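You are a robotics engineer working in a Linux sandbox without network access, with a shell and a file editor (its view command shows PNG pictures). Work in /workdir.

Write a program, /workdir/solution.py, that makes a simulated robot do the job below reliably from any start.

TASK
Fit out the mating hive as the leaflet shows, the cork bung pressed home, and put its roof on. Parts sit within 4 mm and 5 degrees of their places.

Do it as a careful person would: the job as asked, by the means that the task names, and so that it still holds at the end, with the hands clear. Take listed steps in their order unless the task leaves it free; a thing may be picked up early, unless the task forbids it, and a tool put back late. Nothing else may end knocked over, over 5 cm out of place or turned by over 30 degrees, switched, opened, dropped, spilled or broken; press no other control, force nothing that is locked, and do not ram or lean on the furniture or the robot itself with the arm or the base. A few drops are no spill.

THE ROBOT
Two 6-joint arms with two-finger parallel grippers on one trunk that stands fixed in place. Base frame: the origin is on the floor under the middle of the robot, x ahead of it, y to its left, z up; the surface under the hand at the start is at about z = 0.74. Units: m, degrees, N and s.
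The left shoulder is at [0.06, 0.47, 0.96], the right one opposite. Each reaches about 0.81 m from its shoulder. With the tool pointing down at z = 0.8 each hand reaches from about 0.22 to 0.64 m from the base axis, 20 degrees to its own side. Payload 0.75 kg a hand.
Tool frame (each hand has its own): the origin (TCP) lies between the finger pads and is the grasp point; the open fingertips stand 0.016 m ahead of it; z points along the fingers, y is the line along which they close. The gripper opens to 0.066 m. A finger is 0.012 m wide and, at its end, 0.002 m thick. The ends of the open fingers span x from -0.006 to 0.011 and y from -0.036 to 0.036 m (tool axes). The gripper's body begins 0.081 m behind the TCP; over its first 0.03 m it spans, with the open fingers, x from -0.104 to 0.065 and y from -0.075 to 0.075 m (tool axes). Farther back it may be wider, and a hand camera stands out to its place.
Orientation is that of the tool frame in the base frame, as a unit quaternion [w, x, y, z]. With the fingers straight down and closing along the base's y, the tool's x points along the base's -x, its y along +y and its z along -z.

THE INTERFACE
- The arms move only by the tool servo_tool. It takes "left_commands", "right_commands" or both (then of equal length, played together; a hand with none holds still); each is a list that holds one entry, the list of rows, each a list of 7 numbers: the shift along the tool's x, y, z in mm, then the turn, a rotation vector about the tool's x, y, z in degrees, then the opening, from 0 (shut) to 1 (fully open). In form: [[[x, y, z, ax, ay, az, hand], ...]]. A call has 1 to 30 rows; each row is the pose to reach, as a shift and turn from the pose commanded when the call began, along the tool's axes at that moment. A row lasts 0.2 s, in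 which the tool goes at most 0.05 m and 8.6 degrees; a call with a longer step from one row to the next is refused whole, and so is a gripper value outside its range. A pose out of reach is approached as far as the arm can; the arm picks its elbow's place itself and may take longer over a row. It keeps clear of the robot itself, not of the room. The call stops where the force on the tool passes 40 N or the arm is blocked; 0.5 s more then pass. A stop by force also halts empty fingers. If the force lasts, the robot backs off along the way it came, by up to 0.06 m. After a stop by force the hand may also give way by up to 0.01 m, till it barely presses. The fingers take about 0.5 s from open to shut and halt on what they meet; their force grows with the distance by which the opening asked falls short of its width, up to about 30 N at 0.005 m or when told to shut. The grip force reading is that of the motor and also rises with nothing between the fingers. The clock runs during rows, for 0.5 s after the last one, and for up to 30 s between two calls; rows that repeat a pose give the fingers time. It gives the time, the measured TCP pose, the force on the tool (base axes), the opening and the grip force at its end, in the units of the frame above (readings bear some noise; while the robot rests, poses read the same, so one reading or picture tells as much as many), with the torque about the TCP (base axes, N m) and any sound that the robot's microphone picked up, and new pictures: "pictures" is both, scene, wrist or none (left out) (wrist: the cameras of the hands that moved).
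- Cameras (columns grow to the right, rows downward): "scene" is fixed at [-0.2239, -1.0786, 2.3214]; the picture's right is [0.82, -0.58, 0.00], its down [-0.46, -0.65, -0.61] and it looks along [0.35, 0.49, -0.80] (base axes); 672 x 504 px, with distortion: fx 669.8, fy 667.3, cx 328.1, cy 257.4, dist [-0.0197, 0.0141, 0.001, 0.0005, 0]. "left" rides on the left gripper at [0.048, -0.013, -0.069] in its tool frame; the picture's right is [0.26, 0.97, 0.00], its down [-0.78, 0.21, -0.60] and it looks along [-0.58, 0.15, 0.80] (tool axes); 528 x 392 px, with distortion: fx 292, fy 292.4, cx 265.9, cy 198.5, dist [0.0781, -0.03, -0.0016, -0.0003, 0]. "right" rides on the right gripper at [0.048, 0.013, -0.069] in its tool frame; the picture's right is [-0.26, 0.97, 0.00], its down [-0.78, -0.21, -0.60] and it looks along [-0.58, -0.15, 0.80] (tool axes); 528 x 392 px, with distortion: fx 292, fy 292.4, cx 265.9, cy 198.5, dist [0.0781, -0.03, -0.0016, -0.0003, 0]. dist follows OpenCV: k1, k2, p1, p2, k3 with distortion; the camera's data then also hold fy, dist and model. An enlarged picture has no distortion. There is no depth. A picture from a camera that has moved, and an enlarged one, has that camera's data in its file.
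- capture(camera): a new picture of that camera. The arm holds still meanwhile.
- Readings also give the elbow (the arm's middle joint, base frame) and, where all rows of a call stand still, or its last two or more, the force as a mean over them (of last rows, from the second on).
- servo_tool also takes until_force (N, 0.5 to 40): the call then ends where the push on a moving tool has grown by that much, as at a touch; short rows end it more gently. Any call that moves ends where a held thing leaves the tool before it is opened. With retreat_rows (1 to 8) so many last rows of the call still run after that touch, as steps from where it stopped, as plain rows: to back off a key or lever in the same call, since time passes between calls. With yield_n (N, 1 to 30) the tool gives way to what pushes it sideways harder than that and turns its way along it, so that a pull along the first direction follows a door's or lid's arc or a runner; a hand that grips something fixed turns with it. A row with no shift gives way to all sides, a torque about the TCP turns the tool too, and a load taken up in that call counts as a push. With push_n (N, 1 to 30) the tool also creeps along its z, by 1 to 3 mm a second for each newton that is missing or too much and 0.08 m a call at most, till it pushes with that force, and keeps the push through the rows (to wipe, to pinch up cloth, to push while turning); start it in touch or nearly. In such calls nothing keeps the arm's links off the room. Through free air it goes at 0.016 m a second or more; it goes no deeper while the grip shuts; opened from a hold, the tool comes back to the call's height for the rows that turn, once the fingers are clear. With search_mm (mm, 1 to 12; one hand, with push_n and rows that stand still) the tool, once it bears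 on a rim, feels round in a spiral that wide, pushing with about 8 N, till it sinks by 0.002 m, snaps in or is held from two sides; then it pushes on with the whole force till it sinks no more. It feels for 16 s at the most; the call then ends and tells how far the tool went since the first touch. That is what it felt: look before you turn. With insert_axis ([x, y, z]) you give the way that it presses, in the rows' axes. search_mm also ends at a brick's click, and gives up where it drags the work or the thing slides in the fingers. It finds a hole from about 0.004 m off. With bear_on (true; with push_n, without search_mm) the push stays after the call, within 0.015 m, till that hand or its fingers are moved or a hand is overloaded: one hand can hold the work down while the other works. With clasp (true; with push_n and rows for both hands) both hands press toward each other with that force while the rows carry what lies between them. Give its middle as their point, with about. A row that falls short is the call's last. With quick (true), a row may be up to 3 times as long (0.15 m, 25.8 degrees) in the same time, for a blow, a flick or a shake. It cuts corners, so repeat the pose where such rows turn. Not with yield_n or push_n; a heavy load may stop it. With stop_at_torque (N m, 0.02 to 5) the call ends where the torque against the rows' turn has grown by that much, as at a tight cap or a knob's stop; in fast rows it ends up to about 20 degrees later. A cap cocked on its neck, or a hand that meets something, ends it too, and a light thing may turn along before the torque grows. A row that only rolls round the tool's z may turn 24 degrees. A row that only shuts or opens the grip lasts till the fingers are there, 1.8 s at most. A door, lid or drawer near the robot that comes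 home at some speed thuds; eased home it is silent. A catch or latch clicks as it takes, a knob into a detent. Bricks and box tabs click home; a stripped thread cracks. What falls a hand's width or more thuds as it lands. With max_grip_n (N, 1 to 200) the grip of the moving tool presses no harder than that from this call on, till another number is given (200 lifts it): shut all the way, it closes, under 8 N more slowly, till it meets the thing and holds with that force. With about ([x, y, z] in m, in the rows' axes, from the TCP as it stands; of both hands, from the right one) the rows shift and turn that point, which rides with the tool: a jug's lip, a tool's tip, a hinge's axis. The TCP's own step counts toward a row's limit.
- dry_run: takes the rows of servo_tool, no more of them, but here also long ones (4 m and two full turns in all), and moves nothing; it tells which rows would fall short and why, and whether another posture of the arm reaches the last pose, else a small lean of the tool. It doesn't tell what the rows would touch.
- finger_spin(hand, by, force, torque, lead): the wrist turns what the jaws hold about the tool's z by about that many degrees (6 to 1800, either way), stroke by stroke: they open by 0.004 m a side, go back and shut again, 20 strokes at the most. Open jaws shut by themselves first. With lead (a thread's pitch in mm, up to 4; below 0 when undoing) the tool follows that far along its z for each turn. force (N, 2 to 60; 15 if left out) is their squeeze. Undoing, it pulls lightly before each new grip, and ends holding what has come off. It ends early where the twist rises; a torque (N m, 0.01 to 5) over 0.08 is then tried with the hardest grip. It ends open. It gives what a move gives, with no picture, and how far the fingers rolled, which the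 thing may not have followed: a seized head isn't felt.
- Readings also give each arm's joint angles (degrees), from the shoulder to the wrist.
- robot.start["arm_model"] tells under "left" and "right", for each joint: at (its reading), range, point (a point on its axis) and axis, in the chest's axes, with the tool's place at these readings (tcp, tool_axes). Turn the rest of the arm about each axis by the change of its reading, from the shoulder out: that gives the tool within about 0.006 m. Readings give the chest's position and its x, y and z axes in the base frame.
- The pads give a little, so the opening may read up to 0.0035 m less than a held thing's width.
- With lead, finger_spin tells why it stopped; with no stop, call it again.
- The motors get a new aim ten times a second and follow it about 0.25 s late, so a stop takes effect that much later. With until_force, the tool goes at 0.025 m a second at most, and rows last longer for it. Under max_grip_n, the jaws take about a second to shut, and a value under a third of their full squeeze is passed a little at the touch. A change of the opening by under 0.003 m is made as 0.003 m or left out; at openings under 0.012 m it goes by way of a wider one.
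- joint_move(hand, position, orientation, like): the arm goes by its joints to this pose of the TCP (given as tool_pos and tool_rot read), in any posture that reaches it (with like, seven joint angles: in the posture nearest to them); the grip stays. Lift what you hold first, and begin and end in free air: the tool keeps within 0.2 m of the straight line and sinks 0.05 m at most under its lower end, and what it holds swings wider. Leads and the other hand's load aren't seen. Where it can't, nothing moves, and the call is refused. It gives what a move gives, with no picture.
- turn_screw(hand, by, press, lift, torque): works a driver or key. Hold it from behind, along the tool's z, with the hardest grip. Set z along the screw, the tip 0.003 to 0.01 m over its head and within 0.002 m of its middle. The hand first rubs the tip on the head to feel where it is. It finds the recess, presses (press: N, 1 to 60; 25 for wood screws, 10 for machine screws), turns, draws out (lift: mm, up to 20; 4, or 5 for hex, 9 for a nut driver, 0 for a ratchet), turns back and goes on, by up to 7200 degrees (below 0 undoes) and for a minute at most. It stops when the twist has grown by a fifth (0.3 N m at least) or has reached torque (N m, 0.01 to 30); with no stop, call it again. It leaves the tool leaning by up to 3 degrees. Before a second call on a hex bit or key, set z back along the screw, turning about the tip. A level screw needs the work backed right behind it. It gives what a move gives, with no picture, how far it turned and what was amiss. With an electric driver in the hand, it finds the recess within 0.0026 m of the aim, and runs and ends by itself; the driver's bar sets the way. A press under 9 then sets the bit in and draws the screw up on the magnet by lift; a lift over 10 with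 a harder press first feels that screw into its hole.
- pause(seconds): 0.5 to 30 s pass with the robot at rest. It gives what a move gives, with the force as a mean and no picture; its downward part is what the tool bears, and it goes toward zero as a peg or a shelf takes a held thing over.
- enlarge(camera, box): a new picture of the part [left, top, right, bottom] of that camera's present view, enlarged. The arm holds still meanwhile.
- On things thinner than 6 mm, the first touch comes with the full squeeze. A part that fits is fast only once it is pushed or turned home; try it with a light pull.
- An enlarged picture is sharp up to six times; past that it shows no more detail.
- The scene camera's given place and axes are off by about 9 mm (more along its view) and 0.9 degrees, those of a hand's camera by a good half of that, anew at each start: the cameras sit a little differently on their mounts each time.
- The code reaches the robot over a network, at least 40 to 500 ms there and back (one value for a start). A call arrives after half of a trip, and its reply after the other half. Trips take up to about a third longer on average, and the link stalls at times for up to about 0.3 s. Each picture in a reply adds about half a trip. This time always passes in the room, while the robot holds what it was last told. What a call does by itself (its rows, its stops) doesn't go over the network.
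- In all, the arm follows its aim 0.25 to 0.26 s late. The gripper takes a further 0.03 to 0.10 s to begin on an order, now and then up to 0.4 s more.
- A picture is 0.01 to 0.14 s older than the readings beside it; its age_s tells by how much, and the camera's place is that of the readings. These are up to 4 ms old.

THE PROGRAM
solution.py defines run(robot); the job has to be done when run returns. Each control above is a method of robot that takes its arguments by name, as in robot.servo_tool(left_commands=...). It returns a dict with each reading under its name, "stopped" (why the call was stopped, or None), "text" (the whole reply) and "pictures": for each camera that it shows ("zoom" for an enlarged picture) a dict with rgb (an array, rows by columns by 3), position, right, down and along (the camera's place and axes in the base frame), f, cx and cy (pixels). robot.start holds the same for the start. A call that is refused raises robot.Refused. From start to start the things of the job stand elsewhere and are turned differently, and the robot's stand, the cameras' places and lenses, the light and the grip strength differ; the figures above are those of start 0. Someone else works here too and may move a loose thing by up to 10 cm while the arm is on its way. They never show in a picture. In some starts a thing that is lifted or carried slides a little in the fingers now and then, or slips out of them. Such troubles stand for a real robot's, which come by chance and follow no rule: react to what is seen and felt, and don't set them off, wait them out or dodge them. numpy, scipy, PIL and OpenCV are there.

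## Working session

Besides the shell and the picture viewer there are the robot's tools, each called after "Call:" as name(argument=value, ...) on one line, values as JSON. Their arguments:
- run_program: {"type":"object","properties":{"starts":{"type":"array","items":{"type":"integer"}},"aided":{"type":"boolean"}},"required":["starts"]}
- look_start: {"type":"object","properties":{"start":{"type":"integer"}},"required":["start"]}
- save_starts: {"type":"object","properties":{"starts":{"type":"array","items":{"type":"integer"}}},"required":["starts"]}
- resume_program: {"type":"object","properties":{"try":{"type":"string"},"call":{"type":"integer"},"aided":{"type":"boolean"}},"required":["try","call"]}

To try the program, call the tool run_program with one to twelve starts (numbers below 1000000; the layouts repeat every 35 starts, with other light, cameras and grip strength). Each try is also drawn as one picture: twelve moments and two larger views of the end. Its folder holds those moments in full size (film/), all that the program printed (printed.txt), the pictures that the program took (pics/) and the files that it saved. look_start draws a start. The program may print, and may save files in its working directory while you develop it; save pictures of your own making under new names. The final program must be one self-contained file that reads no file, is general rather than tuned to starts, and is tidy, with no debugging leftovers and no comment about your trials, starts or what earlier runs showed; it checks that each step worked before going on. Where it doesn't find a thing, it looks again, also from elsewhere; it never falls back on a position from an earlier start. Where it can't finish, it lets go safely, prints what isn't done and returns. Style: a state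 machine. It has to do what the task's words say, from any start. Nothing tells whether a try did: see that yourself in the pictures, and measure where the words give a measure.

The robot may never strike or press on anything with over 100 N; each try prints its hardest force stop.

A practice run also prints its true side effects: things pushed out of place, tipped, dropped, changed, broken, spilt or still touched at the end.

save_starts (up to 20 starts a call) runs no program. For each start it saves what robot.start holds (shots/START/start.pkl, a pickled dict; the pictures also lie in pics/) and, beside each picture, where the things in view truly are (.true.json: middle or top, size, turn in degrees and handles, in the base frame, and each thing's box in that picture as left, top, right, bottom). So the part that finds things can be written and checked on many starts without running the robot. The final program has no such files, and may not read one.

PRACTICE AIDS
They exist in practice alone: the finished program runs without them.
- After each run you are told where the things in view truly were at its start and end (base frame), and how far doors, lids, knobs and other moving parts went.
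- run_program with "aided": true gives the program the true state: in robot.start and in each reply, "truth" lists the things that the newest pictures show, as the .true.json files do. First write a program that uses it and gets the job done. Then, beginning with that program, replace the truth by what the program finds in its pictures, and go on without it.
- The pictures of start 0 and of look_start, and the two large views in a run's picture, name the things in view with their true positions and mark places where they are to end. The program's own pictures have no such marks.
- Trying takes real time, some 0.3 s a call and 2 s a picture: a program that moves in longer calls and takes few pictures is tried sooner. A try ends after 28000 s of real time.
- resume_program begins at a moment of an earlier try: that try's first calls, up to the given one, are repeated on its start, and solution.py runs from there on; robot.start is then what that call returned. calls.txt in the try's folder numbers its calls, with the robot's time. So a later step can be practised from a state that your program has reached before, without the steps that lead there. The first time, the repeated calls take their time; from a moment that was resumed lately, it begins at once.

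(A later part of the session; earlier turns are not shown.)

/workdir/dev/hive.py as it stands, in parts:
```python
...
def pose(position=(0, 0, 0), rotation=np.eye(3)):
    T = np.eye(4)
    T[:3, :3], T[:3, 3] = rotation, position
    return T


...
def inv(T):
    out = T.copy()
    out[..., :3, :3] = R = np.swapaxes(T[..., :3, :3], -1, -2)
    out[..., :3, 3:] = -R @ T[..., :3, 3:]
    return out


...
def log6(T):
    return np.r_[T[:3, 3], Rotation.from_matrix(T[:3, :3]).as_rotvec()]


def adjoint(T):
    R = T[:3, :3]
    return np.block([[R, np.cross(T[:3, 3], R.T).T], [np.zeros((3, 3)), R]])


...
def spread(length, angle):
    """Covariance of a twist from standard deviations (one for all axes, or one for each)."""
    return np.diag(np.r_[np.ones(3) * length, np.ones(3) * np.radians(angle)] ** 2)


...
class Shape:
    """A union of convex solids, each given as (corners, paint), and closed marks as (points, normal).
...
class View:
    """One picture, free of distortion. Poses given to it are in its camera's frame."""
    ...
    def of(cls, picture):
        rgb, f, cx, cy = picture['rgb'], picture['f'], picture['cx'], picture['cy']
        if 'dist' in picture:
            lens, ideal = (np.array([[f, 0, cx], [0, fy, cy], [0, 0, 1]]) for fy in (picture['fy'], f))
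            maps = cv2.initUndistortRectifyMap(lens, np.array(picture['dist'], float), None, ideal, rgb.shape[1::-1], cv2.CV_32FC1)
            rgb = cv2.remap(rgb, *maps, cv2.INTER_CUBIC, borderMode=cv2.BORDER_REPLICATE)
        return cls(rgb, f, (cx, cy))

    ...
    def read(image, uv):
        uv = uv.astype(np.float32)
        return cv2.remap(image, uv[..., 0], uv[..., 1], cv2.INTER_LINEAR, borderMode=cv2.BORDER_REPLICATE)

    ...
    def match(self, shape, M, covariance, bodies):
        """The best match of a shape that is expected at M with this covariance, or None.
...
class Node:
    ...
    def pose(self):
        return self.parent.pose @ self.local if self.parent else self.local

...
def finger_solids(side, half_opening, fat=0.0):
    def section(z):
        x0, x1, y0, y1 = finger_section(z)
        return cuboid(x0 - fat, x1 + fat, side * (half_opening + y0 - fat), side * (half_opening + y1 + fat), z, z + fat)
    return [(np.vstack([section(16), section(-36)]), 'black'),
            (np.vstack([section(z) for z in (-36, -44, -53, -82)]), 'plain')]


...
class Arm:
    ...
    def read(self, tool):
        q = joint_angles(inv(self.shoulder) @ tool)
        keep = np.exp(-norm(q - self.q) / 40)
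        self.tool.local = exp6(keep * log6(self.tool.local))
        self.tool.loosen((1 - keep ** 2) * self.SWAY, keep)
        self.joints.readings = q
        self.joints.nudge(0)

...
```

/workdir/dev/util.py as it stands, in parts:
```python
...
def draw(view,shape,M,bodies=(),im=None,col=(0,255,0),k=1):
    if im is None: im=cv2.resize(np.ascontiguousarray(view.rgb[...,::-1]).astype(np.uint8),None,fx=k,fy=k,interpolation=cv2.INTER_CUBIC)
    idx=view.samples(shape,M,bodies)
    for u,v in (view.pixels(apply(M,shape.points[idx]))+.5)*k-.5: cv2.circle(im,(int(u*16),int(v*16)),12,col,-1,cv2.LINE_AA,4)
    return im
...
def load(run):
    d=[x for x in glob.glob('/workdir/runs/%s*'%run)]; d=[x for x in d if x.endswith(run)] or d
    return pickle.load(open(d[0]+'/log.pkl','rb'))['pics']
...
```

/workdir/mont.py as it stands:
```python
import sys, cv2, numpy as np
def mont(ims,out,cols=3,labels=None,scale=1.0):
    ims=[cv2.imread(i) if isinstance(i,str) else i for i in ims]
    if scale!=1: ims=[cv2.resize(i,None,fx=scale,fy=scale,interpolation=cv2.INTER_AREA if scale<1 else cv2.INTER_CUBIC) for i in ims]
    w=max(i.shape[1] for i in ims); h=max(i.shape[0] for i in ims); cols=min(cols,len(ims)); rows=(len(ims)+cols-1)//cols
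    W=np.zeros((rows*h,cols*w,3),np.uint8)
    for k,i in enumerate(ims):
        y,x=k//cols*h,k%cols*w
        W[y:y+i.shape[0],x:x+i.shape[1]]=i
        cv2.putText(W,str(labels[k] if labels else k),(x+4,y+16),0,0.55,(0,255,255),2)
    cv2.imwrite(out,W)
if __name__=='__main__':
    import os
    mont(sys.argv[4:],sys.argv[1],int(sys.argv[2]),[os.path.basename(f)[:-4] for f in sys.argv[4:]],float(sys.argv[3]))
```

```bash
cd /workdir && cat src/j_job.py; cat dev/hooks.py dev/truth.py dev/aided.py build.py lg.sh ll.sh pics.py dev/util.py
```

```text
# -------------------------------------------------------------------------------------------- job

class Lost(Exception):
    """A thing is not where it was believed to be."""


class Job:
    """The state machine. Each state is a method that returns the next state."""
    TROUBLES, LEGS = 25, 12         # how many are borne in all, and for one step
    NUDGES = (0, 0), (0, 0), (1, 0), (-1, 0), (0, 1), (0, -1), (0, 0)

    def __init__(self, robot):
        self.cell = Cell(robot)
        self.eyes, self.planner = Eyes(self.cell), Planner(self.cell)
        self.finder, self.stager = Finder(self.cell, self.eyes), Stager(self.cell, self.planner)
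        self.thing = self.goals = self.legs = self.site = self.trouble = self.failure = None
        self.haunts, self.troubles, self.attempts = [], 0, 0

    def run(self):
        state = self.survey
        while state:
            try:
                state = state()
            except (Lost, Stuck, Stopped, self.cell.robot.Refused) as trouble:
                self.trouble, self.troubles = trouble, self.troubles + 1
                state = self.recover if self.troubles < self.TROUBLES + 5 else self.report

    # -- deciding

    def survey(self):
        for arm in self.cell.arms:
            self.eyes.calibrate(arm)
        self.finder.survey()
        return self.choose

    def choose(self):
        """Take up the next step, or first get the box to where the steps can be done."""
        cell = self.cell
        if self.failure or len(cell.fitted) == len(STEPS):
            return self.finish
        missing = [thing.name for thing in self.finder.missing() if thing is not cell.block]
        if missing:
            return self.give_up('not found: ' + ', '.join(missing))
        self.thing, site = cell.task()
        self.goals, self.haunts = [site], []
        better = self.stager.better_place()
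        if better:
            place, blockers = better
            if not blockers:
                self.thing, self.goals = cell.box, [Site(None, place, ())]
            elif len(cell.fitted) > 2 or not self.planner.plan(self.thing, self.goals)[1]:
                track = [(cell.box.shape, T) for T in self.stager.track(place)]
                self.thing, self.goals = blockers[0], self.planner.free_spots(blockers[0], track)
        return self.plan

    def plan(self):
        thing = self.thing
        self.legs = (self.stager.drag(self.goals[0].pose) if thing is self.cell.box else self.planner.plan(thing, self.goals))[1]
        if not self.legs:
            return self.give_up(f'no way to move the {thing.name}')
        return self.carry if thing.holder else self.reach

    # -- taking

    def reach(self):
        thing, (arm, grip, _) = self.thing, self.legs[0]
        bodies = self.cell.room + self.cell.bodies(thing) + (arm.other.bodies() if thing.holder else [])
        cost = self.planner.postures(arm, thing, [grip], thing.whereabouts, bodies, True)[:, 0]
        arm.grip = grip._replace(tool=thing.kind.symmetry[cost.argmin()] @ grip.tool)
        expected = thing.pose @ arm.grip.tool
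        self.cell.travel(arm, shift(z=HOVER) @ expected)
        if not self.eyes.look(arm.side, thing, *thing.bases[::-1]):
            raise Lost(thing)
        distance, angle = apart(expected, thing.pose @ arm.grip.tool)
        return self.grasp if distance < 12 and angle < 8 or thing.holder else self.plan

    def grasp(self):
        thing, arm = self.thing, self.legs[0].arm
        self.attempts += 1
        if self.attempts > self.LEGS and not self.failure:
            return self.give_up(f'the {thing.name} does not get to its place')
        opening = self.cell.widest_opening(arm, thing.pose @ arm.grip.tool, arm.grip.width)
        arm.glide(shift(z=22) @ thing.pose @ arm.grip.tool, jaws=opening)
        if self.eyes.look(arm.side, thing) is False:
            raise Lost(thing)
        T = thing.pose @ arm.grip.tool
        arm.settle(shift(z=22) @ T, 1.5)
        arm.glide(T, 8)
        arm.settle(T, 0.9, 4)
        arm.set_jaws(0)
        if not arm.has(arm.grip):
            arm.set_jaws(opening)
            raise Lost(thing)
        return self.drag if thing is self.cell.box else self.lift

    def lift(self):
        thing, arm = self.thing, self.legs[0].arm
        giver, origin, T = thing.holder, thing.whereabouts, arm.tool.pose
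        thing.hold(arm, arm.grip)
        arm.held = thing
        if giver:
            giver.held = None
            giver.set_jaws(giver.grip.width + 2 * ROOM)
            giver.glide(shift(z=HOVER) @ giver.tool.pose)
        else:
            self.haunts = [origin]
            arm.glide(shift(z=12) @ T, 6, free=False)
            arm.glide(shift(z=max(origin.rise, HOVER)) @ T)
        self.check_hold(arm)
        distance, angle = apart(inv(thing.local) @ PINCH, arm.grip.tool @ PINCH)
        return self.carry if distance < 4 and angle < 5 else self.plan

    def check_hold(self, arm):
        if not arm.has(arm.grip) or self.eyes.look(arm.side, arm.held) is False:
            raise Lost(arm.held)

    def drag(self):
        arm, grip, self.site = self.legs[0]
        self.thing.hold(arm, arm.grip)
        arm.held = self.thing
        arm.glide(self.tool_at(0), 10, free=False)
        self.site = Site(None, settled(self.thing, self.thing.pose), ())
        return self.release

    # -- bringing

    def tool_at(self, height, nudge=(0, 0)):
        """The tool's pose with the held thing this high over its site. Over its rails, the slide keeps off the wall."""
        aside = -5 * (self.thing.name == 'slide' and self.site.base is self.cell.box and height > self.site.gates[-1] + 5)
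        return shift(z=height) @ self.site.pose @ shift(*nudge) @ shift(y=aside) @ inv(self.thing.local)

    def carry(self):
        thing, (arm, _, site) = self.thing, self.legs[0]
        if site.gates is None:
            self.cell.travel(arm, site.pose @ inv(thing.local))
            thing.loosen(thing.play(1))
            self.check_hold(arm)
            self.legs.pop(0)
            return self.reach
        bodies = self.cell.room + self.cell.bodies(thing)
        cost = self.planner.postures(arm, thing, [present_grip(thing)], site, bodies, False)[:, 0]
        if np.isinf(cost.min()):
            raise Stuck(f'the {thing.name} cannot be put down as it is held')
        self.site = site._replace(local=site.local @ thing.kind.symmetry[cost.argmin()])
        self.cell.travel(arm, self.tool_at(site.rise + 5))
        thing.loosen(thing.play(1))
        self.haunts = [self.site] + self.haunts[-1:]
        if site.gates:
            poses = [shift(z=gate + 3) @ self.site.pose for gate in site.gates]
            _, T = self.eyes.vantage(arm.other, thing, poses, arm.bodies(arm.solve(self.tool_at(0))), [arm.camera.pose[:3, 2]])
            if T is not None:
                self.cell.travel(arm.other, T)
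        return self.insert

    def watch(self, arm):
        """Look at the held thing and its site from both hands."""
        seen = [self.eyes.look(side, self.thing, *self.site.bases[::-1]) for side in (arm.other.side, arm.side)]
        if not arm.has(arm.grip) or not any(seen):
            raise Lost(self.thing)

    def align(self, arm, height, nudge):
        for _ in range(4):
            arm.settle(self.tool_at(height, nudge), 1.5, 2)
            self.watch(arm)
            error = arm.miss(self.tool_at(height, nudge))
            arm.settle(self.tool_at(height, nudge))
            if error < 2.5:
                return

    def height(self):
        return (self.thing.pose - self.site.pose)[2, 3]

    def lower(self, arm, height, nudge=(0, 0)):
        """Go down to this height in stages, and tell whether the thing got there."""
        start = self.height()
        for stage in np.linspace(start, height, 2 + int(max(start - height, 0) / 32))[1:]:
            arm.glide(self.tool_at(stage, nudge), 6, free=False)
            if self.height() > max(stage, 0) + 3:
                return False
        return True

    def insert(self):
        arm, gates = self.thing.holder, self.site.gates
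        if not gates:
            self.watch(arm)
            arm.glide(self.tool_at(6))
            arm.settle(self.tool_at(6), 1.5, 3)
            self.lower(arm, -1.5)
        for gate, below in zip(gates, [gate + 6 for gate in gates[1:]] + [-1.5]):
            for nudge in self.NUDGES:
                self.align(arm, gate + 3.5, nudge)
                if self.lower(arm, max(gate - 7, -1.5), nudge) and (below > gate - 9 or self.lower(arm, below)):
                    break
                if self.thing.name == 'cork' and self.height() < 5:
                    break
                self.thing.loosen(self.thing.play(1))
                self.watch(arm)
            else:
                raise Stuck(f'the {self.thing.name} does not go in')
        return self.press if self.thing.name == 'cork' and self.site.base else self.release

    def press(self):
        arm = self.thing.holder
        for force in (12, 20, 30):
            arm.push(force)
            self.thing.loosen(self.thing.play(1))
            self.watch(arm)
        return self.release

    def release(self):
        thing, arm = self.thing, self.thing.holder
        arm.set_jaws(arm.grip.width + 2 * SLACK + 1)
        arm.held = None
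        thing.rest(self.site, 4 if thing is self.cell.box else 1.5)
        T = arm.tool.pose
        arm.glide(shift(z=15) @ T, 6, free=False)
        arm.glide(shift(z=HOVER) @ T)
        arm.set_jaws(OPEN)
        return self.verify

    def verify(self):
        """See where the thing has come to rest, and count the step as done if that is its place."""
        thing, arm, site = self.thing, self.legs[0].arm, self.site
        seen = [self.eyes.look(side, thing, *site.bases[::-1]) for side in (arm.side, arm.other.side)[:1 + bool(site.gates)]]
        if not any(seen):
            raise Lost(thing)
        if len(self.legs) > 1:
            return self.plan
        if thing in self.cell.parts and not self.failure and self.cell.task()[0] is thing and site.base is self.cell.task()[1].base:
            if not seated(thing, site):
                return self.plan
            self.cell.fitted.append(thing)
            self.attempts = 0
        return self.choose

    # -- troubles

    def recover(self):
        """Draw the hands back from whatever they were doing, and go on from what is known."""
        for arm in self.cell.arms:
            thing = arm.held
            if thing is self.cell.box:
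                arm.set_jaws(arm.grip.width + 2 * ROOM)
                arm.held = None
                thing.rest(Site(None, settled(thing, thing.pose), ()), 4)
            elif thing and not arm.has(arm.grip):
                arm.held = None
                thing.forget()
            if arm.tool.pose[2, 3] < BENCH + 200:
                with suppress(Stopped):
                    arm.glide(shift(z=HOVER) @ arm.tool.pose, 8, free=False)
        if self.troubles > self.TROUBLES and not self.failure:
            return self.give_up('too many troubles')
        if isinstance(self.trouble, Lost) or not self.thing.known:
            return self.seek
        return self.plan if self.thing.holder else self.choose

    def seek(self):
        """Find a lost thing: in the hand, where it last stood or was to go, or anywhere on the bench."""
        thing = self.trouble.args[0] if isinstance(self.trouble, Lost) else self.thing
        near = thing.pose[:3, 3]
        if thing.holder:
            thing.loosen(thing.play(6))
            self.eyes.inspect(thing)
            return self.plan
        for site in [thing.site] if thing.site else self.haunts:
            thing.rest(site, 3)
            if self.eyes.inspect(thing):
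                return self.choose
        root = (thing.bases or [thing])[-1]
        (thing if root is not thing and self.eyes.inspect(root) else root).forget()
        self.finder.search(near)
        return self.plan if any(arm.held for arm in self.cell.arms) else self.choose

    def give_up(self, reason):
        """Put down what is in the hand, if a place for it is found, and stop."""
        first, self.failure = not self.failure, self.failure or reason
        if first and self.thing and self.thing.holder:
            self.goals = self.planner.berths(self.thing) + self.planner.free_spots(self.thing)
            return self.plan
        return self.finish

    def finish(self):
        for arm in self.cell.arms:
            self.cell.park(arm)
        return self.report

    def report(self):
        left = [step[0] for step in STEPS[len(self.cell.fitted):]]
        print(f'Not done: {", ".join(left)} ({self.failure or self.trouble}).' if left else 'The hive is fitted out and roofed.')


def seated(thing, site):
    """Whether a thing sits well within the task's bounds, with no corner riding up on anything."""
    distance, angle = apart(site.pose @ shift(*thing.shape.middle), thing.pose @ shift(*thing.shape.middle))
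    lift = (apply(thing.pose, thing.shape.corners) - apply(site.pose, thing.shape.corners))[:, 2].max()
    return distance < 3.3 and angle < 4 and lift < 3


def run(robot):
    Job(robot).run()
# ======== development hooks (not part of the final program)
import pickle, time, traceback
np.set_printoptions(precision=1, suppress=True, linewidth=200)
LOG, PICS, TRUTH, DEV = [], [], {}, {}
def log(*a):
    LOG.append('%4d %6.1f ' % (DEV.get('calls', 0), DEV.get('time', 0)) + ' '.join(str(x) for x in a))
def deg6(t): return np.r_[t[:3], np.degrees(t[3:])]
class Spy:
    def __init__(self, robot):
        self._r, self.start, self.Refused = robot, robot.start, robot.Refused
        self.note(robot.start)
    def note(self, r):
        if r.get('truth'):
            DEV['truth'] = r['truth']; DEV.setdefault('history', []).append((DEV.get('calls', 0), r['truth']))
            names = {t['name'] for t in r['truth']}
            for n in names: TRUTH[n] = [t for t in r['truth'] if t['name'] == n] + [t for t in TRUTH.get(n, [])[sum(t['name'] == n for t in r['truth']):]]
        DEV['time'] = r.get('time_s', DEV.get('time', 0)); DEV['reply'] = r
        if 'left_tool_pos' in r: DEV['move'] = r
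    def __getattr__(self, name):
        def call(**k):
            DEV['calls'] = DEV.get('calls', 0) + 1
            r = getattr(self._r, name)(**k); self.note(r)
            if r.get('stopped'): log('STOPPED', name, r['stopped'])
            for line in str(r.get('text', '')).splitlines():
                if any(w in line.lower() for w in ('sound', 'heard', 'short', 'slid', 'left the')): log('TEXT', line[:200])
            return r
        return call
def truth_error(thing):
    c = [true_pose(t) for t in DEV.get('truth', []) if NAMES.get(t['name']) == thing.name]
    if not c: return ''
    m = lambda T: apply(T, CENTRE[thing.name])[0]
    T = min(c, key=lambda T: norm(m(T) - m(thing.pose)))
    t = [t for t in DEV['truth'] if NAMES.get(t['name']) == thing.name and np.allclose(true_pose(t), T)][0]
    return 'vs truth %s tilt %s/%.0f' % (m(thing.pose) - m(T), t['tilt'], np.degrees(np.arccos(np.clip(thing.pose[2, 2], -1, 1))))
def overlay(view, items, label):
    if not PICS or PICS[-1]['view'] is not view:
        if PICS: PICS[-1]['view'] = None
        PICS.append(dict(view=view, jpg=cv2.imencode('.jpg', np.ascontiguousarray(view.rgb[..., ::-1]).astype(np.uint8), [1, 93])[1], focal=view.focal, centre=view.centre, dots=[], label=[], call=DEV.get('calls'), fits=[]))
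    PICS[-1]['dots'] += items; PICS[-1]['label'].append(label)
_follow, _match = Eyes.follow, View.match
def match(self, shape, M, covariance, bodies):
    m = _match(self, shape, M, covariance, bodies); DEV.setdefault('scores', []).append('%.2f/%.0f' % (m.score, surprise(M, m.pose, covariance)) if m else '-'); DEV['match'] = m
    return m
def follow(self, name, view, thing):
    cam = self.cameras[name]; before = thing.seen_from(cam)[0]; doubt = thing.doubt(cam); DEV['scores'] = []
    r = _follow(self, name, view, thing); M = thing.seen_from(cam)[0]
    index = view.samples(thing.shape, M, self.screens(name, thing))
    overlay(view, [(view.pixels(apply(M, thing.shape.points[index])).astype(np.float16), r)], '%s %s' % (thing.name, DEV['scores']))
    PICS[-1]['fits'].append(dict(name=thing.name, before=before, after=M, doubt=doubt, camera=name, C=cam.pose, result=r, others=[(t.name, t.pose) for t in self.cell.things if t.known and t is not thing], arms=[(a.q, a.opening, a.tool.pose) for a in self.cell.arms]))
    log('  pic', len(PICS) - 1, name, thing.name, r, *DEV['scores'], 'len %.0f' % thing.shape.lengths[index].sum(), 'moved', deg6(log6(inv(before) @ M)), truth_error(thing))
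    return r
Eyes.follow, View.match = follow, match
def traced(cls, name, text=None):
    f = getattr(cls, name)
    def g(self, *a, **k):
        t = time.process_time(); r = f(self, *a, **k)
        if text: log(text(self, r, *a), '(%.1fs)' % (time.process_time() - t) if time.process_time() - t > 2 else '')
        return r
    g.__name__ = name; setattr(cls, name, g)
def lean(g): return np.degrees(np.arccos(-g.tool[2, 2]))
def show(legs):
    f = lambda l: '%s%d>%s' % (l.arm.side[0].upper(), round(lean(l.grip)), 'air' if l.site.gates is None else l.site.base.name if l.site.base else '(%d,%d)' % tuple(l.site.local[:2, 3]))
    return ' '.join(map(f, legs)) if legs else 'NONE'
traced(Planner, 'plan', lambda s, r, thing, goals: 'PLAN %s %.1f %s' % (thing.name, r[0], show(r[1])))
traced(Arm, 'settle', lambda s, r, T, *a: '    settle %s miss %.1f' % (s.side, s.miss(T)))
traced(Arm, 'swing', lambda s, r, p, *a: '    swing %s off %s' % (s.side, s.q - p[-1]))
traced(Arm, 'set_jaws', lambda s, r, o, *a: '    jaws %s %.0f -> %.1f force %s' % (s.side, o, s.opening, DEV['move'][s.side + '_finger_force']))
traced(Eyes, 'calibrate', lambda s, r, arm: 'calibrate %s %s %s %s' % (arm.side, r, DEV['scores'][-1], deg6(log6(inv(arm.mount) @ arm.camera.local))))
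traced(Job, 'lower', lambda s, r, arm, h, *a: '  lower %.1f %s at %s' % (h, r, deg6(log6(inv(s.site.pose) @ s.thing.pose))))
traced(Job, 'check_hold', lambda s, r, arm: '  in hand %s' % deg6(log6(inv(PINCH) @ arm.held.local @ arm.grip.tool @ PINCH)))
traced(Stager, 'better_place', lambda s, r: 'STAGE %s' % ((r[0][:2, 3], [t.name for t in r[1]]) if r else None,))
traced(Arm, 'push', lambda s, r, f: '  push %s at %s force %s' % (f, deg6(log6(inv(DEV['job'].site.pose) @ DEV['job'].thing.pose)), DEV['move'][s.side + '_wrist_force']) + DEV['move']['text'][:160].replace('\n', '|'))
traced(Job, 'verify', lambda s, r: 'RELEASED %s off %s' % (s.thing.name, deg6(log6(inv(s.site.pose) @ s.thing.pose))))
Thing.__repr__ = lambda s: s.name
_try_at, _spot = Finder.try_at, Finder.spot
def try_at(self, name, view, shape, T, size):
    r = _try_at(self, name, view, shape, T, size)
    if r[1] and (size < 2 or r[1].score > 0.45):
        ok = r[1].score > self.SURE.get(DEV['sought'].name, 0.5)
        overlay(view, [(view.pixels(apply(r[1].pose, shape.points[view.samples(shape, r[1].pose, self.eyes.screens(name))])).astype(np.float16), ok)], '%s %.2f' % (DEV['sought'].name[:5], r[1].score))
        if size < 2: log('  pic', len(PICS) - 1, name, 'try', DEV['sought'].name, '%.2f %.2f' % (r[0], r[1].score), apply(self.eyes.cameras[name].pose @ r[1].pose, shape.middle)[0])
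    return r
def spot(self, name, chart, thing, lenience):
    DEV['sought'] = thing; r = _spot(self, name, chart, thing, lenience)
    if r: log('FOUND', thing.name, thing.pose[:3, 3], truth_error(thing))
    return r
Finder.try_at, Finder.spot = try_at, spot
traced(Finder, 'look_down', lambda s, r, *a: 'look_down %s missing %s' % (np.array(a), s.missing()))
def stated(name):
    f = getattr(Job, name)
    def g(self, *a):
        log('==', name, self.thing.name if self.thing else '', *a, repr(self.trouble)[:150] if name == 'recover' else ''); return f(self, *a)
    setattr(Job, name, g)
for _n in ('reach', 'grasp', 'drag', 'carry', 'insert', 'press', 'release', 'recover', 'seek', 'give_up', 'finish'): stated(_n)
def run(robot):
    job = None
    try:
        job = Job(Spy(robot)); DEV['job'] = job
        DEV.get('main', Job.run)(job)
    except BaseException:
        log(traceback.format_exc()); print(traceback.format_exc()[-300:])
    finally:
        for p in PICS: p['view'] = None
        open('log.txt', 'w').write('\n'.join(LOG)); pickle.dump(dict(pics=PICS, data=DEV.get('data'), history=DEV.get('history')), open('log.pkl', 'wb'))
        print('fitted', len(job.cell.fitted) if job else None, 'calls', DEV.get('calls'), 'cpu %.0f' % time.process_time())
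NAMES={'hive box':'box','frame stand':'stand','syrup feeder':'feeder','feeder float':'float','entrance slide':'slide','crown board':'crown board','queen cage':'cage','hive roof':'roof','cork bung':'cork','slotted block':'block','comb frame':'frame','queen excluder':'excluder'}
CENTRE={'box':(0,-15,65.25),'stand':(0,0,62.25),'feeder':(0,0,22),'float':(0,0,18),'slide':(0,-13,42),'crown board':(0,0,11.9),'cage':(0,0,33.5),'roof':(0,0,31),'cork':(0,0,10.8),'block':(0,0,17.5),'frame':(0,0,-50.15),'excluder':(0,0,-54.5)}
def true_pose(t):
    n=NAMES[t['name']]; tilt=t['tilt']
    if n=='slide' and tilt==90: tilt=-90
    return shift(*np.array(t['centre'])*1000)@turn('z',t['yaw'])@turn('x',tilt if tilt and abs(tilt)>20 else 0)@shift(*-np.array(CENTRE[n],float))
def cheat_survey(self):
    cell = self.cell
    for arm in cell.arms: cell.park(arm)
    for n in ('scene', 'left', 'right'): cell.robot.capture(camera=n)
    truth = [t for l in TRUTH.values() for t in l if t['name'] in NAMES]
    for t in sorted(truth, key=lambda t: t['name'] != 'frame stand'):
        n = NAMES[t['name']]; T = true_pose(t)
        free = [x for x in cell.things if x.name == n and not x.known]
        if not free: continue
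        if n in ('frame', 'excluder'):
            x = (inv(cell.stand.pose) @ T)[0, 3]
            free[0].rest(Site(cell.stand, shift(min(STAND_SLOTS, key=lambda s: abs(s - x)), 0, BAR_TOP), STAND_GATES), 0.8)
        else:
            T[2, 3] = BENCH if T[2, 2] > 0.99 else T[2, 3]
            free[0].rest(Site(None, T, ()), 2)
    log('unknown', [t.name for t in cell.things if not t.known])
    cell.bound_room()
    for n in ('left', 'right', 'scene'):
        for t in (cell.box, cell.parts[-1], cell.parts[0], cell.parts[8]):
            if t.known: self.eyes.look(n, t)
Finder.survey = cheat_survey
"""build.py [hooks files...] : src/*.py (+hooks) -> solution.py ; always also dev/hive.py (no hooks)"""
import sys,glob
src=''.join(open(f).read() for f in sorted(glob.glob('/workdir/src/[a-z]_*.py')))
open('/workdir/dev/hive.py','w').write(src)
if len(sys.argv)>1:
    extra=''.join('\n\n'+open(f).read() for f in sys.argv[1:] if f!='final')
    open('/workdir/solution.py','w').write(src+extra)
    print('solution.py',(src+extra).count('\n'),'lines')
#!/bin/bash
# lg.sh RUN [from to] : key events
grep -v "^ *[0-9]* *[0-9.]*   \(  settle\|  swing\|  jaws\|pic\)" runs/$1/log.txt | grep -v "STAGE None\|== reach\|== grasp\|== carry\|== release" | awk -v a=${2:-0} -v b=${3:-99999} '$1>=a && $1<=b' | uniq | cut -c1-${W:-170}
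#!/bin/bash
awk -v a=$2 -v b=$3 '$1>=a && $1<=b' runs/$1/log.txt | cut -c1-${W:-170}
"""pics.py RUN first last|list [cols scale] : overlays of logged looks -> pics/a.png"""
import sys,pickle,glob,cv2,numpy as np
from mont import mont
d=glob.glob('/workdir/runs/%s*'%sys.argv[1]); d=[x for x in d if x.endswith(sys.argv[1])] or d
P=pickle.load(open(d[0]+'/log.pkl','rb'))['pics']
ks=[k for a in sys.argv[2].split(',') for k in (range(int(a.split('-')[0]),int(a.split('-')[1])+1) if '-' in a else [int(a)]) if k<len(P)]
cols=int(sys.argv[3]) if len(sys.argv)>3 else 4; sc=float(sys.argv[4]) if len(sys.argv)>4 else .9
ims=[]
for k in ks:
    im=cv2.imdecode(P[k]['jpg'],1); f=sc*528/im.shape[1]; im=cv2.resize(im,None,fx=f,fy=f,interpolation=cv2.INTER_AREA if f<1 else cv2.INTER_CUBIC)
    for n,(uv,r) in enumerate(P[k]['dots'] if len(sys.argv)<6 else []):
        for u,v in (uv.astype(float)+.5)*f-.5: cv2.circle(im,(int(u*16),int(v*16)),10,[(0,255,0),(255,255,0),(255,0,255)][n%3] if r else (0,0,255),-1,cv2.LINE_AA,4)
    ims.append(im)
mont(ims,'/workdir/pics/a.png',cols,['%d %s'%(k,' '.join(P[k]['label']).replace("'",'')[:48]) for k in ks])
import sys,pickle,time; sys.path[:0]=['/workdir','/workdir/dev']
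from hive import *
from mont import mont
np.set_printoptions(precision=2,suppress=True,linewidth=170)
NAMES={'hive box':'box','frame stand':'stand','syrup feeder':'feeder','feeder float':'float','entrance slide':'slide','crown board':'crown board','queen cage':'cage','hive roof':'roof','cork bung':'cork','slotted block':'block','comb frame':'frame','queen excluder':'excluder'}
def draw(view,shape,M,bodies=(),im=None,col=(0,255,0),k=1):
    if im is None: im=cv2.resize(np.ascontiguousarray(view.rgb[...,::-1]).astype(np.uint8),None,fx=k,fy=k,interpolation=cv2.INTER_CUBIC)
    idx=view.samples(shape,M,bodies)
    for u,v in (view.pixels(apply(M,shape.points[idx]))+.5)*k-.5: cv2.circle(im,(int(u*16),int(v*16)),12,col,-1,cv2.LINE_AA,4)
    return im
exec(open('/workdir/dev/truth.py').read())
import glob
def load(run):
    d=[x for x in glob.glob('/workdir/runs/%s*'%run)]; d=[x for x in d if x.endswith(run)] or d
    return pickle.load(open(d[0]+'/log.pkl','rb'))['pics']
def view_of(p): return View(cv2.imdecode(p['jpg'],1)[...,::-1].copy(),p['focal'],p['centre'])
def crop(im,k,u,v,w,h): return im[int(v*k):int((v+h)*k),int(u*k):int((u+w)*k)]
```

View /workdir/start0/pics/000_scene.png

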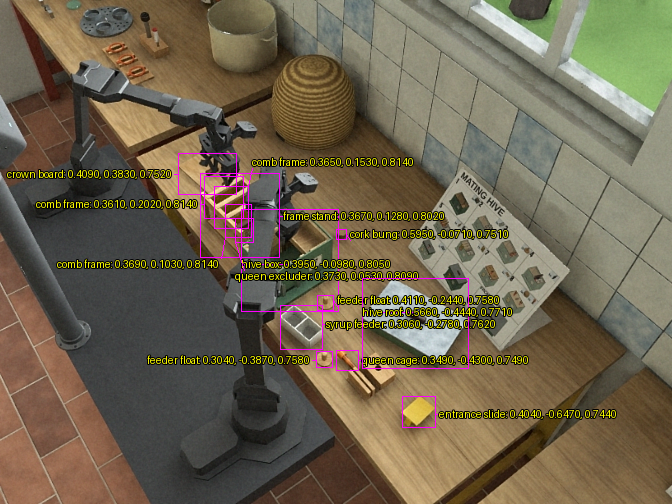

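```bash
cd /workdir && ls runs | tail -20; ls pics | head -40; W=150 ./lg.sh 013_start43 | head -80
```

```text
010_start8
011_start8
012_start35
012_start36
012_start38
012_start40
012_start41
012_start42
012_start44
012_start45
012_start48
012_start49
012_start52
012_start54
013_start10
013_start3
013_start43
013_start5
013_start53
013_start7
a.png
a1.png
b.png
leaf.png
scenes_0.png
scenes_12.png
scenes_18.png
scenes_6.png
   1    0.0 calibrate left True 0.78/2 [ 0.1 -4.3  3.4  0.1  0.1 -0.1] 
   2    0.0 calibrate right True 0.71/3 [ 0.5  1.   9.7 -0.   0.2 -0.2] 
   7    9.5 unknown []
  13    9.5 PLAN feeder 0.0 R0>box 
  24   32.9   in hand [ 0.9 -3.   1.3 -1.6 -0.  -0.4] 
  27   48.5 == insert feeder 
  36   58.2   lower 40.5 True at [ 2.5 -1.  41.7 -0.1 -0.6  0. ] 
  37   60.1   lower -1.5 False at [ 6.2 -1.  29.9 -0.9 -0.9  0.2] 
  39   60.1 == recover feeder Lost(feeder)
  40   64.1 == seek feeder 
  42   65.8 PLAN feeder 0.0 R26>box 
  44   71.8 == insert feeder 
  58   87.4   lower 40.5 True at [ 1.6 -0.7 42.1 -0.1 -0.5  0.3] 
  60   91.4   lower -1.5 True at [ 3.  -0.3  1.8 -0.  -0.9  0.1] 
  66   98.0 RELEASED feeder off [-0.6 -0.4  0.2  0.1  0.1 -0. ] 
  66   98.0 PLAN float 0.2 R12>feeder 
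  83  125.4   in hand [ 1.8 -2.1 -3.4  0.6  0.5  0.1] 
  83  125.4 PLAN float 1.7 R12>feeder 
  85  133.5 == insert float 
 103  153.7   lower 33.0 True at [-0.1  0.1 34.5  0.2 -0.1  0.1] 
 105  157.2   lower -1.5 True at [ 0.   1.1  0.6  0.3 -0.1 -0.4] 
 111  163.7 RELEASED float off [ 0.8  1.9  0.3  0.1 -0.1 -0. ] 
 111  163.7 PLAN float 0.2 R12>feeder 
 120  180.0   in hand [ 0.8 -2.4 -0.9  0.8 -0.6  0. ] 
 122  186.5 == insert float 
 128  193.4   lower 33.0 True at [ 0.4  1.3 31.3  0.2  0.1 -0.1] 
 130  196.9   lower -1.5 True at [ 1.3 -1.6  0.3 -0.1 -0.1 -0.2] 
 136  203.4 RELEASED float off [ 0.3 -1.5  0.4 -0.1  0.1 -0. ] 
 136  203.4 PLAN excluder 10.7 L35>air R24>box (3.5s)
 136  203.4 PLAN excluder 10.7 L35>air R24>box (3.4s)
 146  229.5   in hand [-1.1 -0.   0.4  0.1 -0.6 -0.2] 
 149  242.4   in hand [-1.1 -0.1  0.4 -0.  -0.4 -0.5] 
 158  253.9   in hand [ 2.6 -2.9 -1.5 -1.1 -2.1 -0.2] 
 158  253.9 PLAN excluder 4.9 R26>box 
 162  278.0 == insert excluder 
 181  299.4   lower 103.0 True at [ -0.   -0.3 104.1  -0.3  -0.3  -0.1] 
 182  300.8   lower 99.5 True at [  0.2  -0.2 101.2  -0.4  -0.2   0. ] 
 194  313.8   lower 86.5 True at [ 1.5  0.2 87.9  0.1 -0.1  0. ] 
 196  318.3   lower 24.5 True at [ 0.1 -1.3 25.9 -0.2 -0.4 -0.1] 
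 204  327.0   lower 11.5 True at [ 0.6  0.1 12.5  0.1 -0.1 -0.3] 
 205  328.5   lower -1.5 False at [ 2.  -0.8  4.6 -0.4 -0.4 -0. ] 
 215  339.3   lower 11.5 True at [ 0.1 -0.2 11.1  0.1 -0.2 -0.1] 
 216  340.9   lower -1.5 False at [ 2.  -0.8  5.7 -0.5 -0.4  0. ] 
 230  355.3   lower 11.5 True at [ 1.1  0.  11.4 -0.   0.1 -0.2] 
 231  356.9   lower -1.5 False at [ 2.7 -1.   5.1 -0.6 -0.3  0.1] 
 240  366.3   lower 11.5 True at [-1.2 -0.  10.6 -0.1  0.1  0.1] 
 241  367.9   lower -1.5 False at [ 0.8 -1.1  6.5 -0.9 -0.2  0.1] 
 252  379.8   lower 11.5 True at [-0.7  1.2 11.4 -0.2 -0.1 -0. ] 
 253  381.3   lower -1.5 False at [ 1.5 -1.   7.1 -0.7 -0.5  0.1] 
 263  392.3   lower 11.5 False at [ 0.5 -1.4 19.5 -0.6 -0.3 -0. ] 
 274  404.4   lower 11.5 True at [-0.7 -0.9 11.6 -0.1 -0.  -0. ] 
 275  405.9   lower -1.5 False at [ 2.  -1.3  8.  -0.6 -0.4  0.4] 
 277  405.9 == recover excluder Stuck('the excluder does not go in')
 278  410.3 PLAN excluder 5.2 R30>box 
 281  427.4 == insert excluder 
 297  445.6   lower 103.0 True at [ -1.6  -1.3 103.3  -0.1   0.1  -0.4] 
 298  447.0   lower 99.5 True at [ 0.2  0.3 98.8  0.   0.1  0.1] 
 303  452.6   lower 86.5 True at [-0.9 -1.  86.8 -0.  -0.1 -0.4] 
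 305  456.9   lower 24.5 True at [ 0.1 -0.6 25.2  0.   0.  -0.3] 
 313  465.6   lower 11.5 False at [ 1.1 -1.1 18.9 -0.5 -0.4 -0. ] 
 323  476.6   lower 11.5 True at [ 1.  -1.3 13.4 -0.2 -0.1 -0.1] 
 324  478.2   lower -1.5 False at [ 2.4 -1.9  7.6 -0.7 -0.7 -0.2] 
 333  488.2   lower 11.5 True at [ 2.3 -0.7 12.1 -0.2 -0.1  0. ] 
 334  489.8   lower -1.5 False at [ 3.  -2.3  8.1 -0.8 -0.6  0.2] 
 341  496.9   lower 11.5 True at [ 0.3 -0.7 12.6 -0.2  0.   0.4] 
 342  498.5   lower -1.5 False at [ 2.2 -1.7  9.5 -0.8 -0.5  0.1] 
 350  506.9   lower 11.5 True at [ 0.6 -0.2 11.8 -0.1 -0.2  0.2] 
 351  508.4   lower -1.5 False at [ 2.4 -1.9  9.8 -0.9 -0.6  0.3] 
 361  519.2   lower 11.5 True at [-0.1 -1.  12.   0.1 -0.3 -0.1] 
 362  520.8   lower -1.5 False at [ 2.1 -1.7  9.8 -0.4 -0.7  0.1] 
 370  529.0   lower 11.5 True at [ 0.4 -0.1 12.8 -0.1  0.1  0.1] 
 371  530.6   lower -1.5 False at [ 2.4 -1.7 10.9 -1.  -0.5  0.3] 
 373  530.6 == recover excluder Stuck('the excluder does not go in')
 374  534.3 PLAN excluder 5.3 R35>box 
 377  549.5 == insert excluder 
 387  560.4   lower 103.0 True at [  0.3  -0.2 103.3  -0.1  -0.2  -0.3] 
 388  561.8   lower 99.5 True at [ 0.3 -0.6 99.3 -0.1 -0.3  0.1] 
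 395  569.4   lower 86.5 True at [ 0.7 -0.5 86.7 -0.   0.2  0. ] 
 397  573.8   lower 24.5 True at [ 0.3 -1.  26.  -0.2  0.3  0. ] 
 402  579.0   lower 11.5 True at [ 0.  -0.  12.3 -0.1 -0.2 -0.2] 
```

```bash
cd /workdir && ls runs/013_start43 runs/013_start43/pics | head -30; cat dev/t_fingers.py; grep -h calibrate runs/01[23]*/log.txt
```

```text
runs/013_start43:
calls.txt
film
film.png
log.pkl
log.txt
pics
printed.txt
solution.py

runs/013_start43/pics:
000_left.json
000_left.png
000_right.json
000_right.png
000_scene.json
000_scene.png
001_left.json
001_left.png
002_right.json
002_right.png
006_scene.json
006_scene.png
007_left.json
007_left.png
008_right.json
008_right.png
009_zoom.json
009_zoom.png
010_zoom.json
from util import *
S=Shape(finger_solids(-1,33)+finger_solids(1,33),gap=1.0)
ims=[];lab=[];D=[]
for s in range(20):
    st=pickle.load(open(f'/workdir/shots/{s}/start.pkl','rb'))
    out=[]
    for side in('left','right'):
        p=st['pictures'][side]; v=View.of(p); w,x,y,z=st[side+'_tool_rot']
        T=pose(1000*np.array(st[side+'_tool_pos']),Rotation.from_quat([x,y,z,w]).as_matrix()); M=inv(camera_reading(p))@T
        A=adjoint(inv(M)); cov=A@spread(3.5,.4)@A.T
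        t=time.time();m=v.match(S,M,cov,[]); d=log6(M@inv(m.pose)); D.append(np.r_[d[:3],np.degrees(d[3:])])
        out.append('%.2f %s %.2fs'%(m.score,D[-1].round(1),time.time()-t))
        if m.score<.7: ims.append(draw(v,S,m.pose)); lab.append('%d %.2f'%(s,m.score))
    print(s,*out)
print(np.mean(D,0),np.std(D,0))
if ims: mont(ims[:6],'/workdir/pics/a.png',3,lab,1.)
   1    0.0 calibrate left True 0.80/4 [-3.   0.5  8.8 -0.3 -0.  -0.3] 
   2    0.0 calibrate right True 0.75/3 [ 1.9 -3.4  0.5 -0.2  0.   0.3] 
   1    0.0 calibrate left True 0.80/4 [-4.8 -3.   5.7  0.1 -0.   0.1] 
   2    0.0 calibrate right True 0.81/3 [ 4.5 -0.5  6.6 -0.1  0.   0. ] 
   1    0.0 calibrate left True 0.81/1 [-1.7  1.7 -2.4  0.1  0.2  0.2] 
   2    0.0 calibrate right True 0.83/6 [-4.4 -3.8 -6.2  0.1 -0.4 -0.3] 
   1    0.0 calibrate left True 0.81/5 [ 4.3 -0.7  4.7 -0.2  0.2 -0.5] 
   2    0.0 calibrate right True 0.78/2 [ 3.5 -1.5  2.5 -0.1 -0.1 -0.1] 
   1    0.0 calibrate left True 0.77/1 [ 0.5  1.4 -1.8 -0.   0.3  0.1] 
   2    0.0 calibrate right True 0.74/8 [-6.   0.9 -8.8 -0.2 -0.3  0.4] 
   1    0.0 calibrate left True 0.84/3 [ 0.8 -1.2 10.7  0.   0.1 -0.2] 
   2    0.0 calibrate right True 0.81/5 [ 5.   1.5  5.2 -0.2 -0.1  0.3] 
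   1    0.0 calibrate left True 0.83/15 [ 2.2 -9.1  5.6  0.2  0.2 -0.7] 
   2    0.0 calibrate right True 0.83/1 [ 0.6  1.4  2.7  0.  -0.1  0.1] 
   1    0.0 calibrate left True 0.77/6 [-1.4  1.3 12.4  0.1  0.  -0.5] 
   2    0.0 calibrate right True 0.78/8 [ 8.2 -0.4  1.1  0.2  0.1  0. ] 
   1    0.0 calibrate left True 0.77/2 [ 2.4 -0.4 -8.8  0.   0.   0.1] 
   2    0.0 calibrate right True 0.75/4 [-3.1  3.9  1.6 -0.2 -0.3  0.1] 
   1    0.0 calibrate left True 0.81/1 [ 0.1 -1.3  3.   0.1  0.2 -0. ] 
   2    0.0 calibrate right True 0.76/4 [ 4.2  0.5 -8.3 -0.3 -0.  -0. ] 
   1    0.0 calibrate left True 0.83/5 [-4.6 -2.5  8.3 -0.1  0.1  0.1] 
   2    0.0 calibrate right True 0.78/7 [-4.1  1.1 15.   0.1  0.   0.2] 
   1    0.0 calibrate left True 0.76/2 [ 0.2  0.1  3.9 -0.   0.2 -0.4] 
   2    0.0 calibrate right True 0.79/4 [ 2.6 -1.6  9.4  0.1  0.   0.4] 
   1    0.0 calibrate left True 0.76/2 [-1.5  1.   3.9  0.1 -0.2  0.3] 
   2    0.0 calibrate right True 0.83/2 [-1.1  1.4  6.4  0.1 -0.   0.2] 
   1    0.0 calibrate left True 0.75/3 [-2.7  1.6  2.8 -0.1 -0.2 -0.5] 
   2    0.0 calibrate right True 0.75/3 [-0.8  4.9 -1.4  0.1 -0.1 -0.1] 
   1    0.0 calibrate left True 0.78/2 [ 0.1 -4.3  3.4  0.1  0.1 -0.1] 
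   2    0.0 calibrate right True 0.71/3 [ 0.5  1.   9.7 -0.   0.2 -0.2] 
   1    0.0 calibrate left True 0.75/2 [-0.1  4.2  1.1 -0.1  0.1 -0. ] 
   2    0.0 calibrate right True 0.78/1 [-0.7 -0.3  0.8 -0.2 -0.1  0.2] 
   1    0.0 calibrate left True 0.84/1 [-1.5 -0.4  4.1  0.   0.1 -0.2] 
   2    0.0 calibrate right True 0.78/2 [-2.5  1.8  2.2 -0.  -0.3  0.2] 
   1    0.0 calibrate left True 0.81/7 [ -0.2  -5.  -12.2  -0.2  -0.1  -0.2] 
   2    0.0 calibrate right True 0.84/9 [ 4.  -4.2 15.5  0.1 -0.1  0.1] 
```

```bash
cd /workdir && cat > dev/t_cal.py <<'EOF'
from util import *
import json
from PIL import Image
def pic(run,n):
    p=json.load(open(f'/workdir/runs/{run}/pics/{n}.json')); p['rgb']=np.array(Image.open(f'/workdir/runs/{run}/pics/{n}.png').convert('RGB')); return p
if __name__=='__main__':
    print({k:v for k,v in pic('013_start43','002_right').items() if k!='rgb'})
    print(open('/workdir/runs/013_start43/calls.txt').read()[:600])
EOF
cd dev && python3 t_cal.py; ls ../runs/013_start43/pics | grep -v zoom | grep png | tr '\n' ' '
```

```text
{'position': [0.2826, -0.1156, 1.1157], 'right': [0.2568, 0.9664, -0.016], 'down': [0.7801, -0.1975, 0.5937], 'along': [0.5705, -0.1649, -0.8046], 'f': 292.0, 'cx': 265.9, 'cy': 198.5, 'fy': 292.4, 'dist': [0.0781, -0.03, -0.0016, -0.0003, 0], 'model': 'radial', 'age_s': 0.034}
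1 0.4 s capture
2 0.7 s capture
3 5.3 s servo_tool
4 9.5 s servo_tool
5 9.6 s capture
6 9.6 s capture
7 9.7 s capture
8 9.8 s enlarge
9 10.2 s enlarge
10 10.5 s enlarge
11 11.4 s enlarge
12 12.0 s enlarge
13 12.8 s enlarge
14 21.7 s servo_tool
15 21.8 s capture
16 23.9 s servo_tool
17 24.0 s capture
18 26.1 s servo_tool
19 27.3 s servo_tool
20 28.4 s servo_tool
21 29.6 s servo_tool
22 31.1 s servo_tool
23 32.9 s servo_tool
24 33.0 s capture
25 40.2 s servo_tool
26 43.4 s servo_tool
27 48.5 s servo_tool
28 49.9 s servo_tool
29 51.0 s servo_tool
30 51.1 s enlarge
31 52.1 s capture
32 54.0 s serv
000_left.png 000_right.png 000_scene.png 001_left.png 002_right.png 006_scene.png 007_left.png 008_right.png 017_right.png 019_right.png 028_right.png 037_right.png 042_right.png 047_right.png 057_right.png 065_right.png 079_right.png 100_right.png 106_right.png 115_right.png 143_right.png 149_right.png 164_left.png 166_left.png 172_left.png 176_left.png 186_right.png 194_left.png 196_right.png 203_left.png 204_right.png 216_left.png 217_right.png 219_left.png 220_right.png 231_right.png 239_right.png 244_right.png 251_right.png 255_right.png 259_right.png 267_right.png 270_right.png 278_right.png 281_right.png 290_right.png 293_right.png 301_right.png 304_right.png 313_right.png 320_left.png 321_right.png 327_left.png 328_right.png 337_left.png 338_right.png 347_right.png 354_right.png 358_right.png 365_right.png 369_right.png 376_right.png 380_right.png 384_right.png 387_right.png 394_right.png 397_right.png 405_right.png 408_right.png 414_right.png 421_left.png 422_right.png 426_left.png 427_right.png 431_left.png 432_right.png 443_right.png 448_right.png 451_right.png 459_right.png 462_right.png 467_right.png 471_right.png 479_right.png 482_right.png 486_right.png 489_right.png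 495_right.png 498_right.png 503_right.png 509_right.png 514_left.png 522_left.png 529_left.png 534_left.png 542_left.png 546_left.png 557_left.png 
```

```bash
cd /workdir/dev && cat > t_cal.py <<'EOF'
from util import *
import json
from PIL import Image
def pic(run,n):
    p=json.load(open(f'/workdir/runs/{run}/pics/{n}.json')); p['rgb']=np.array(Image.open(f'/workdir/runs/{run}/pics/{n}.png').convert('RGB')); return p
def mount(side):
    s=1 if side=='right' else -1
    r=np.array([-.26*s,.97,0]); a=np.array([-.58,-.15*s,.8]); d=np.array([-.78,-.21*s,-.6])
    return pose((48,13*s,-69),Rotation.from_matrix(np.c_[r,d,a]).as_matrix())
S=Shape(finger_solids(-1,33)+finger_solids(1,33),gap=1.0)
if __name__=='__main__':
    ims=[];lab=[]
    for n in ('000_right','002_right','008_right','017_right','065_right','115_right'):
        p=pic('013_start43',n); v=View.of(p); M=inv(mount('right')); A=adjoint(inv(M)); cov=A@spread((3,3,7),.4)@A.T
        m=v.match(S,M,cov,[]); d=log6(M@inv(m.pose)); print(n,'%.2f'%m.score,np.r_[d[:3],np.degrees(d[3:])], log6(inv(mount('right'))@inv(m.pose))[:3], inv(m.pose)[:3,3]-mount('right')[:3,3])
        ims.append(draw(v,S,m.pose,k=1)); lab.append(n)
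    mont(ims,'/workdir/pics/a.png',3,lab,1.)
EOF
python3 t_cal.py
```

```text
000_right 0.74 [ 2.3   3.8   1.13  0.04 -0.14  0.04] [2.3  3.8  1.13] [-4.19  1.26 -1.37]
002_right 0.73 [ 2.32  3.79  1.16  0.04 -0.15  0.05] [2.32 3.79 1.16] [-4.2   1.27 -1.34]
008_right 0.79 [ 2.2   3.64  1.19 -0.06 -0.14 -0.03] [2.2  3.64 1.19] [-4.08  1.18 -1.23]
017_right 0.79 [ 2.08  3.71  1.24 -0.02 -0.05 -0.03] [2.08 3.71 1.24] [-4.13  1.05 -1.23]
065_right 0.22 [-4.13 -2.45 -2.14  0.09 -0.16  0.04] [-4.13 -2.45 -2.14] [ 4.2  -3.15 -0.24]
115_right 0.22 [ 0.06 -3.78  1.33  0.14 -0.04 -0.  ] [ 0.06 -3.78  1.33] [2.14 0.64 3.33]
```

View /workdir/pics/a.png

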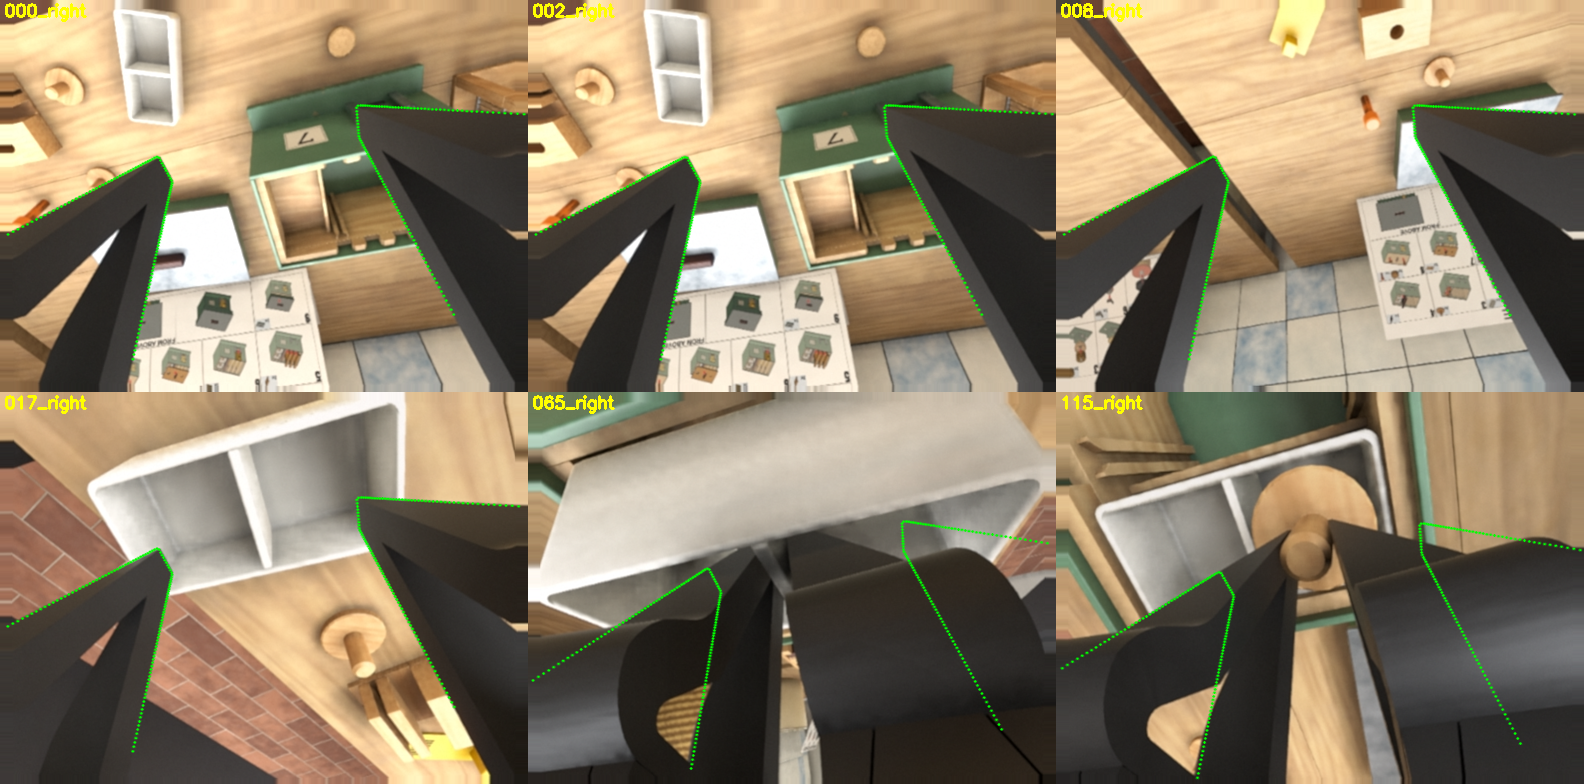

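Call:
save_starts(starts=[43])

```text
shots/43: start.pkl, pics/000_scene.true.json, pics/000_right.true.json, pics/000_left.true.json
```

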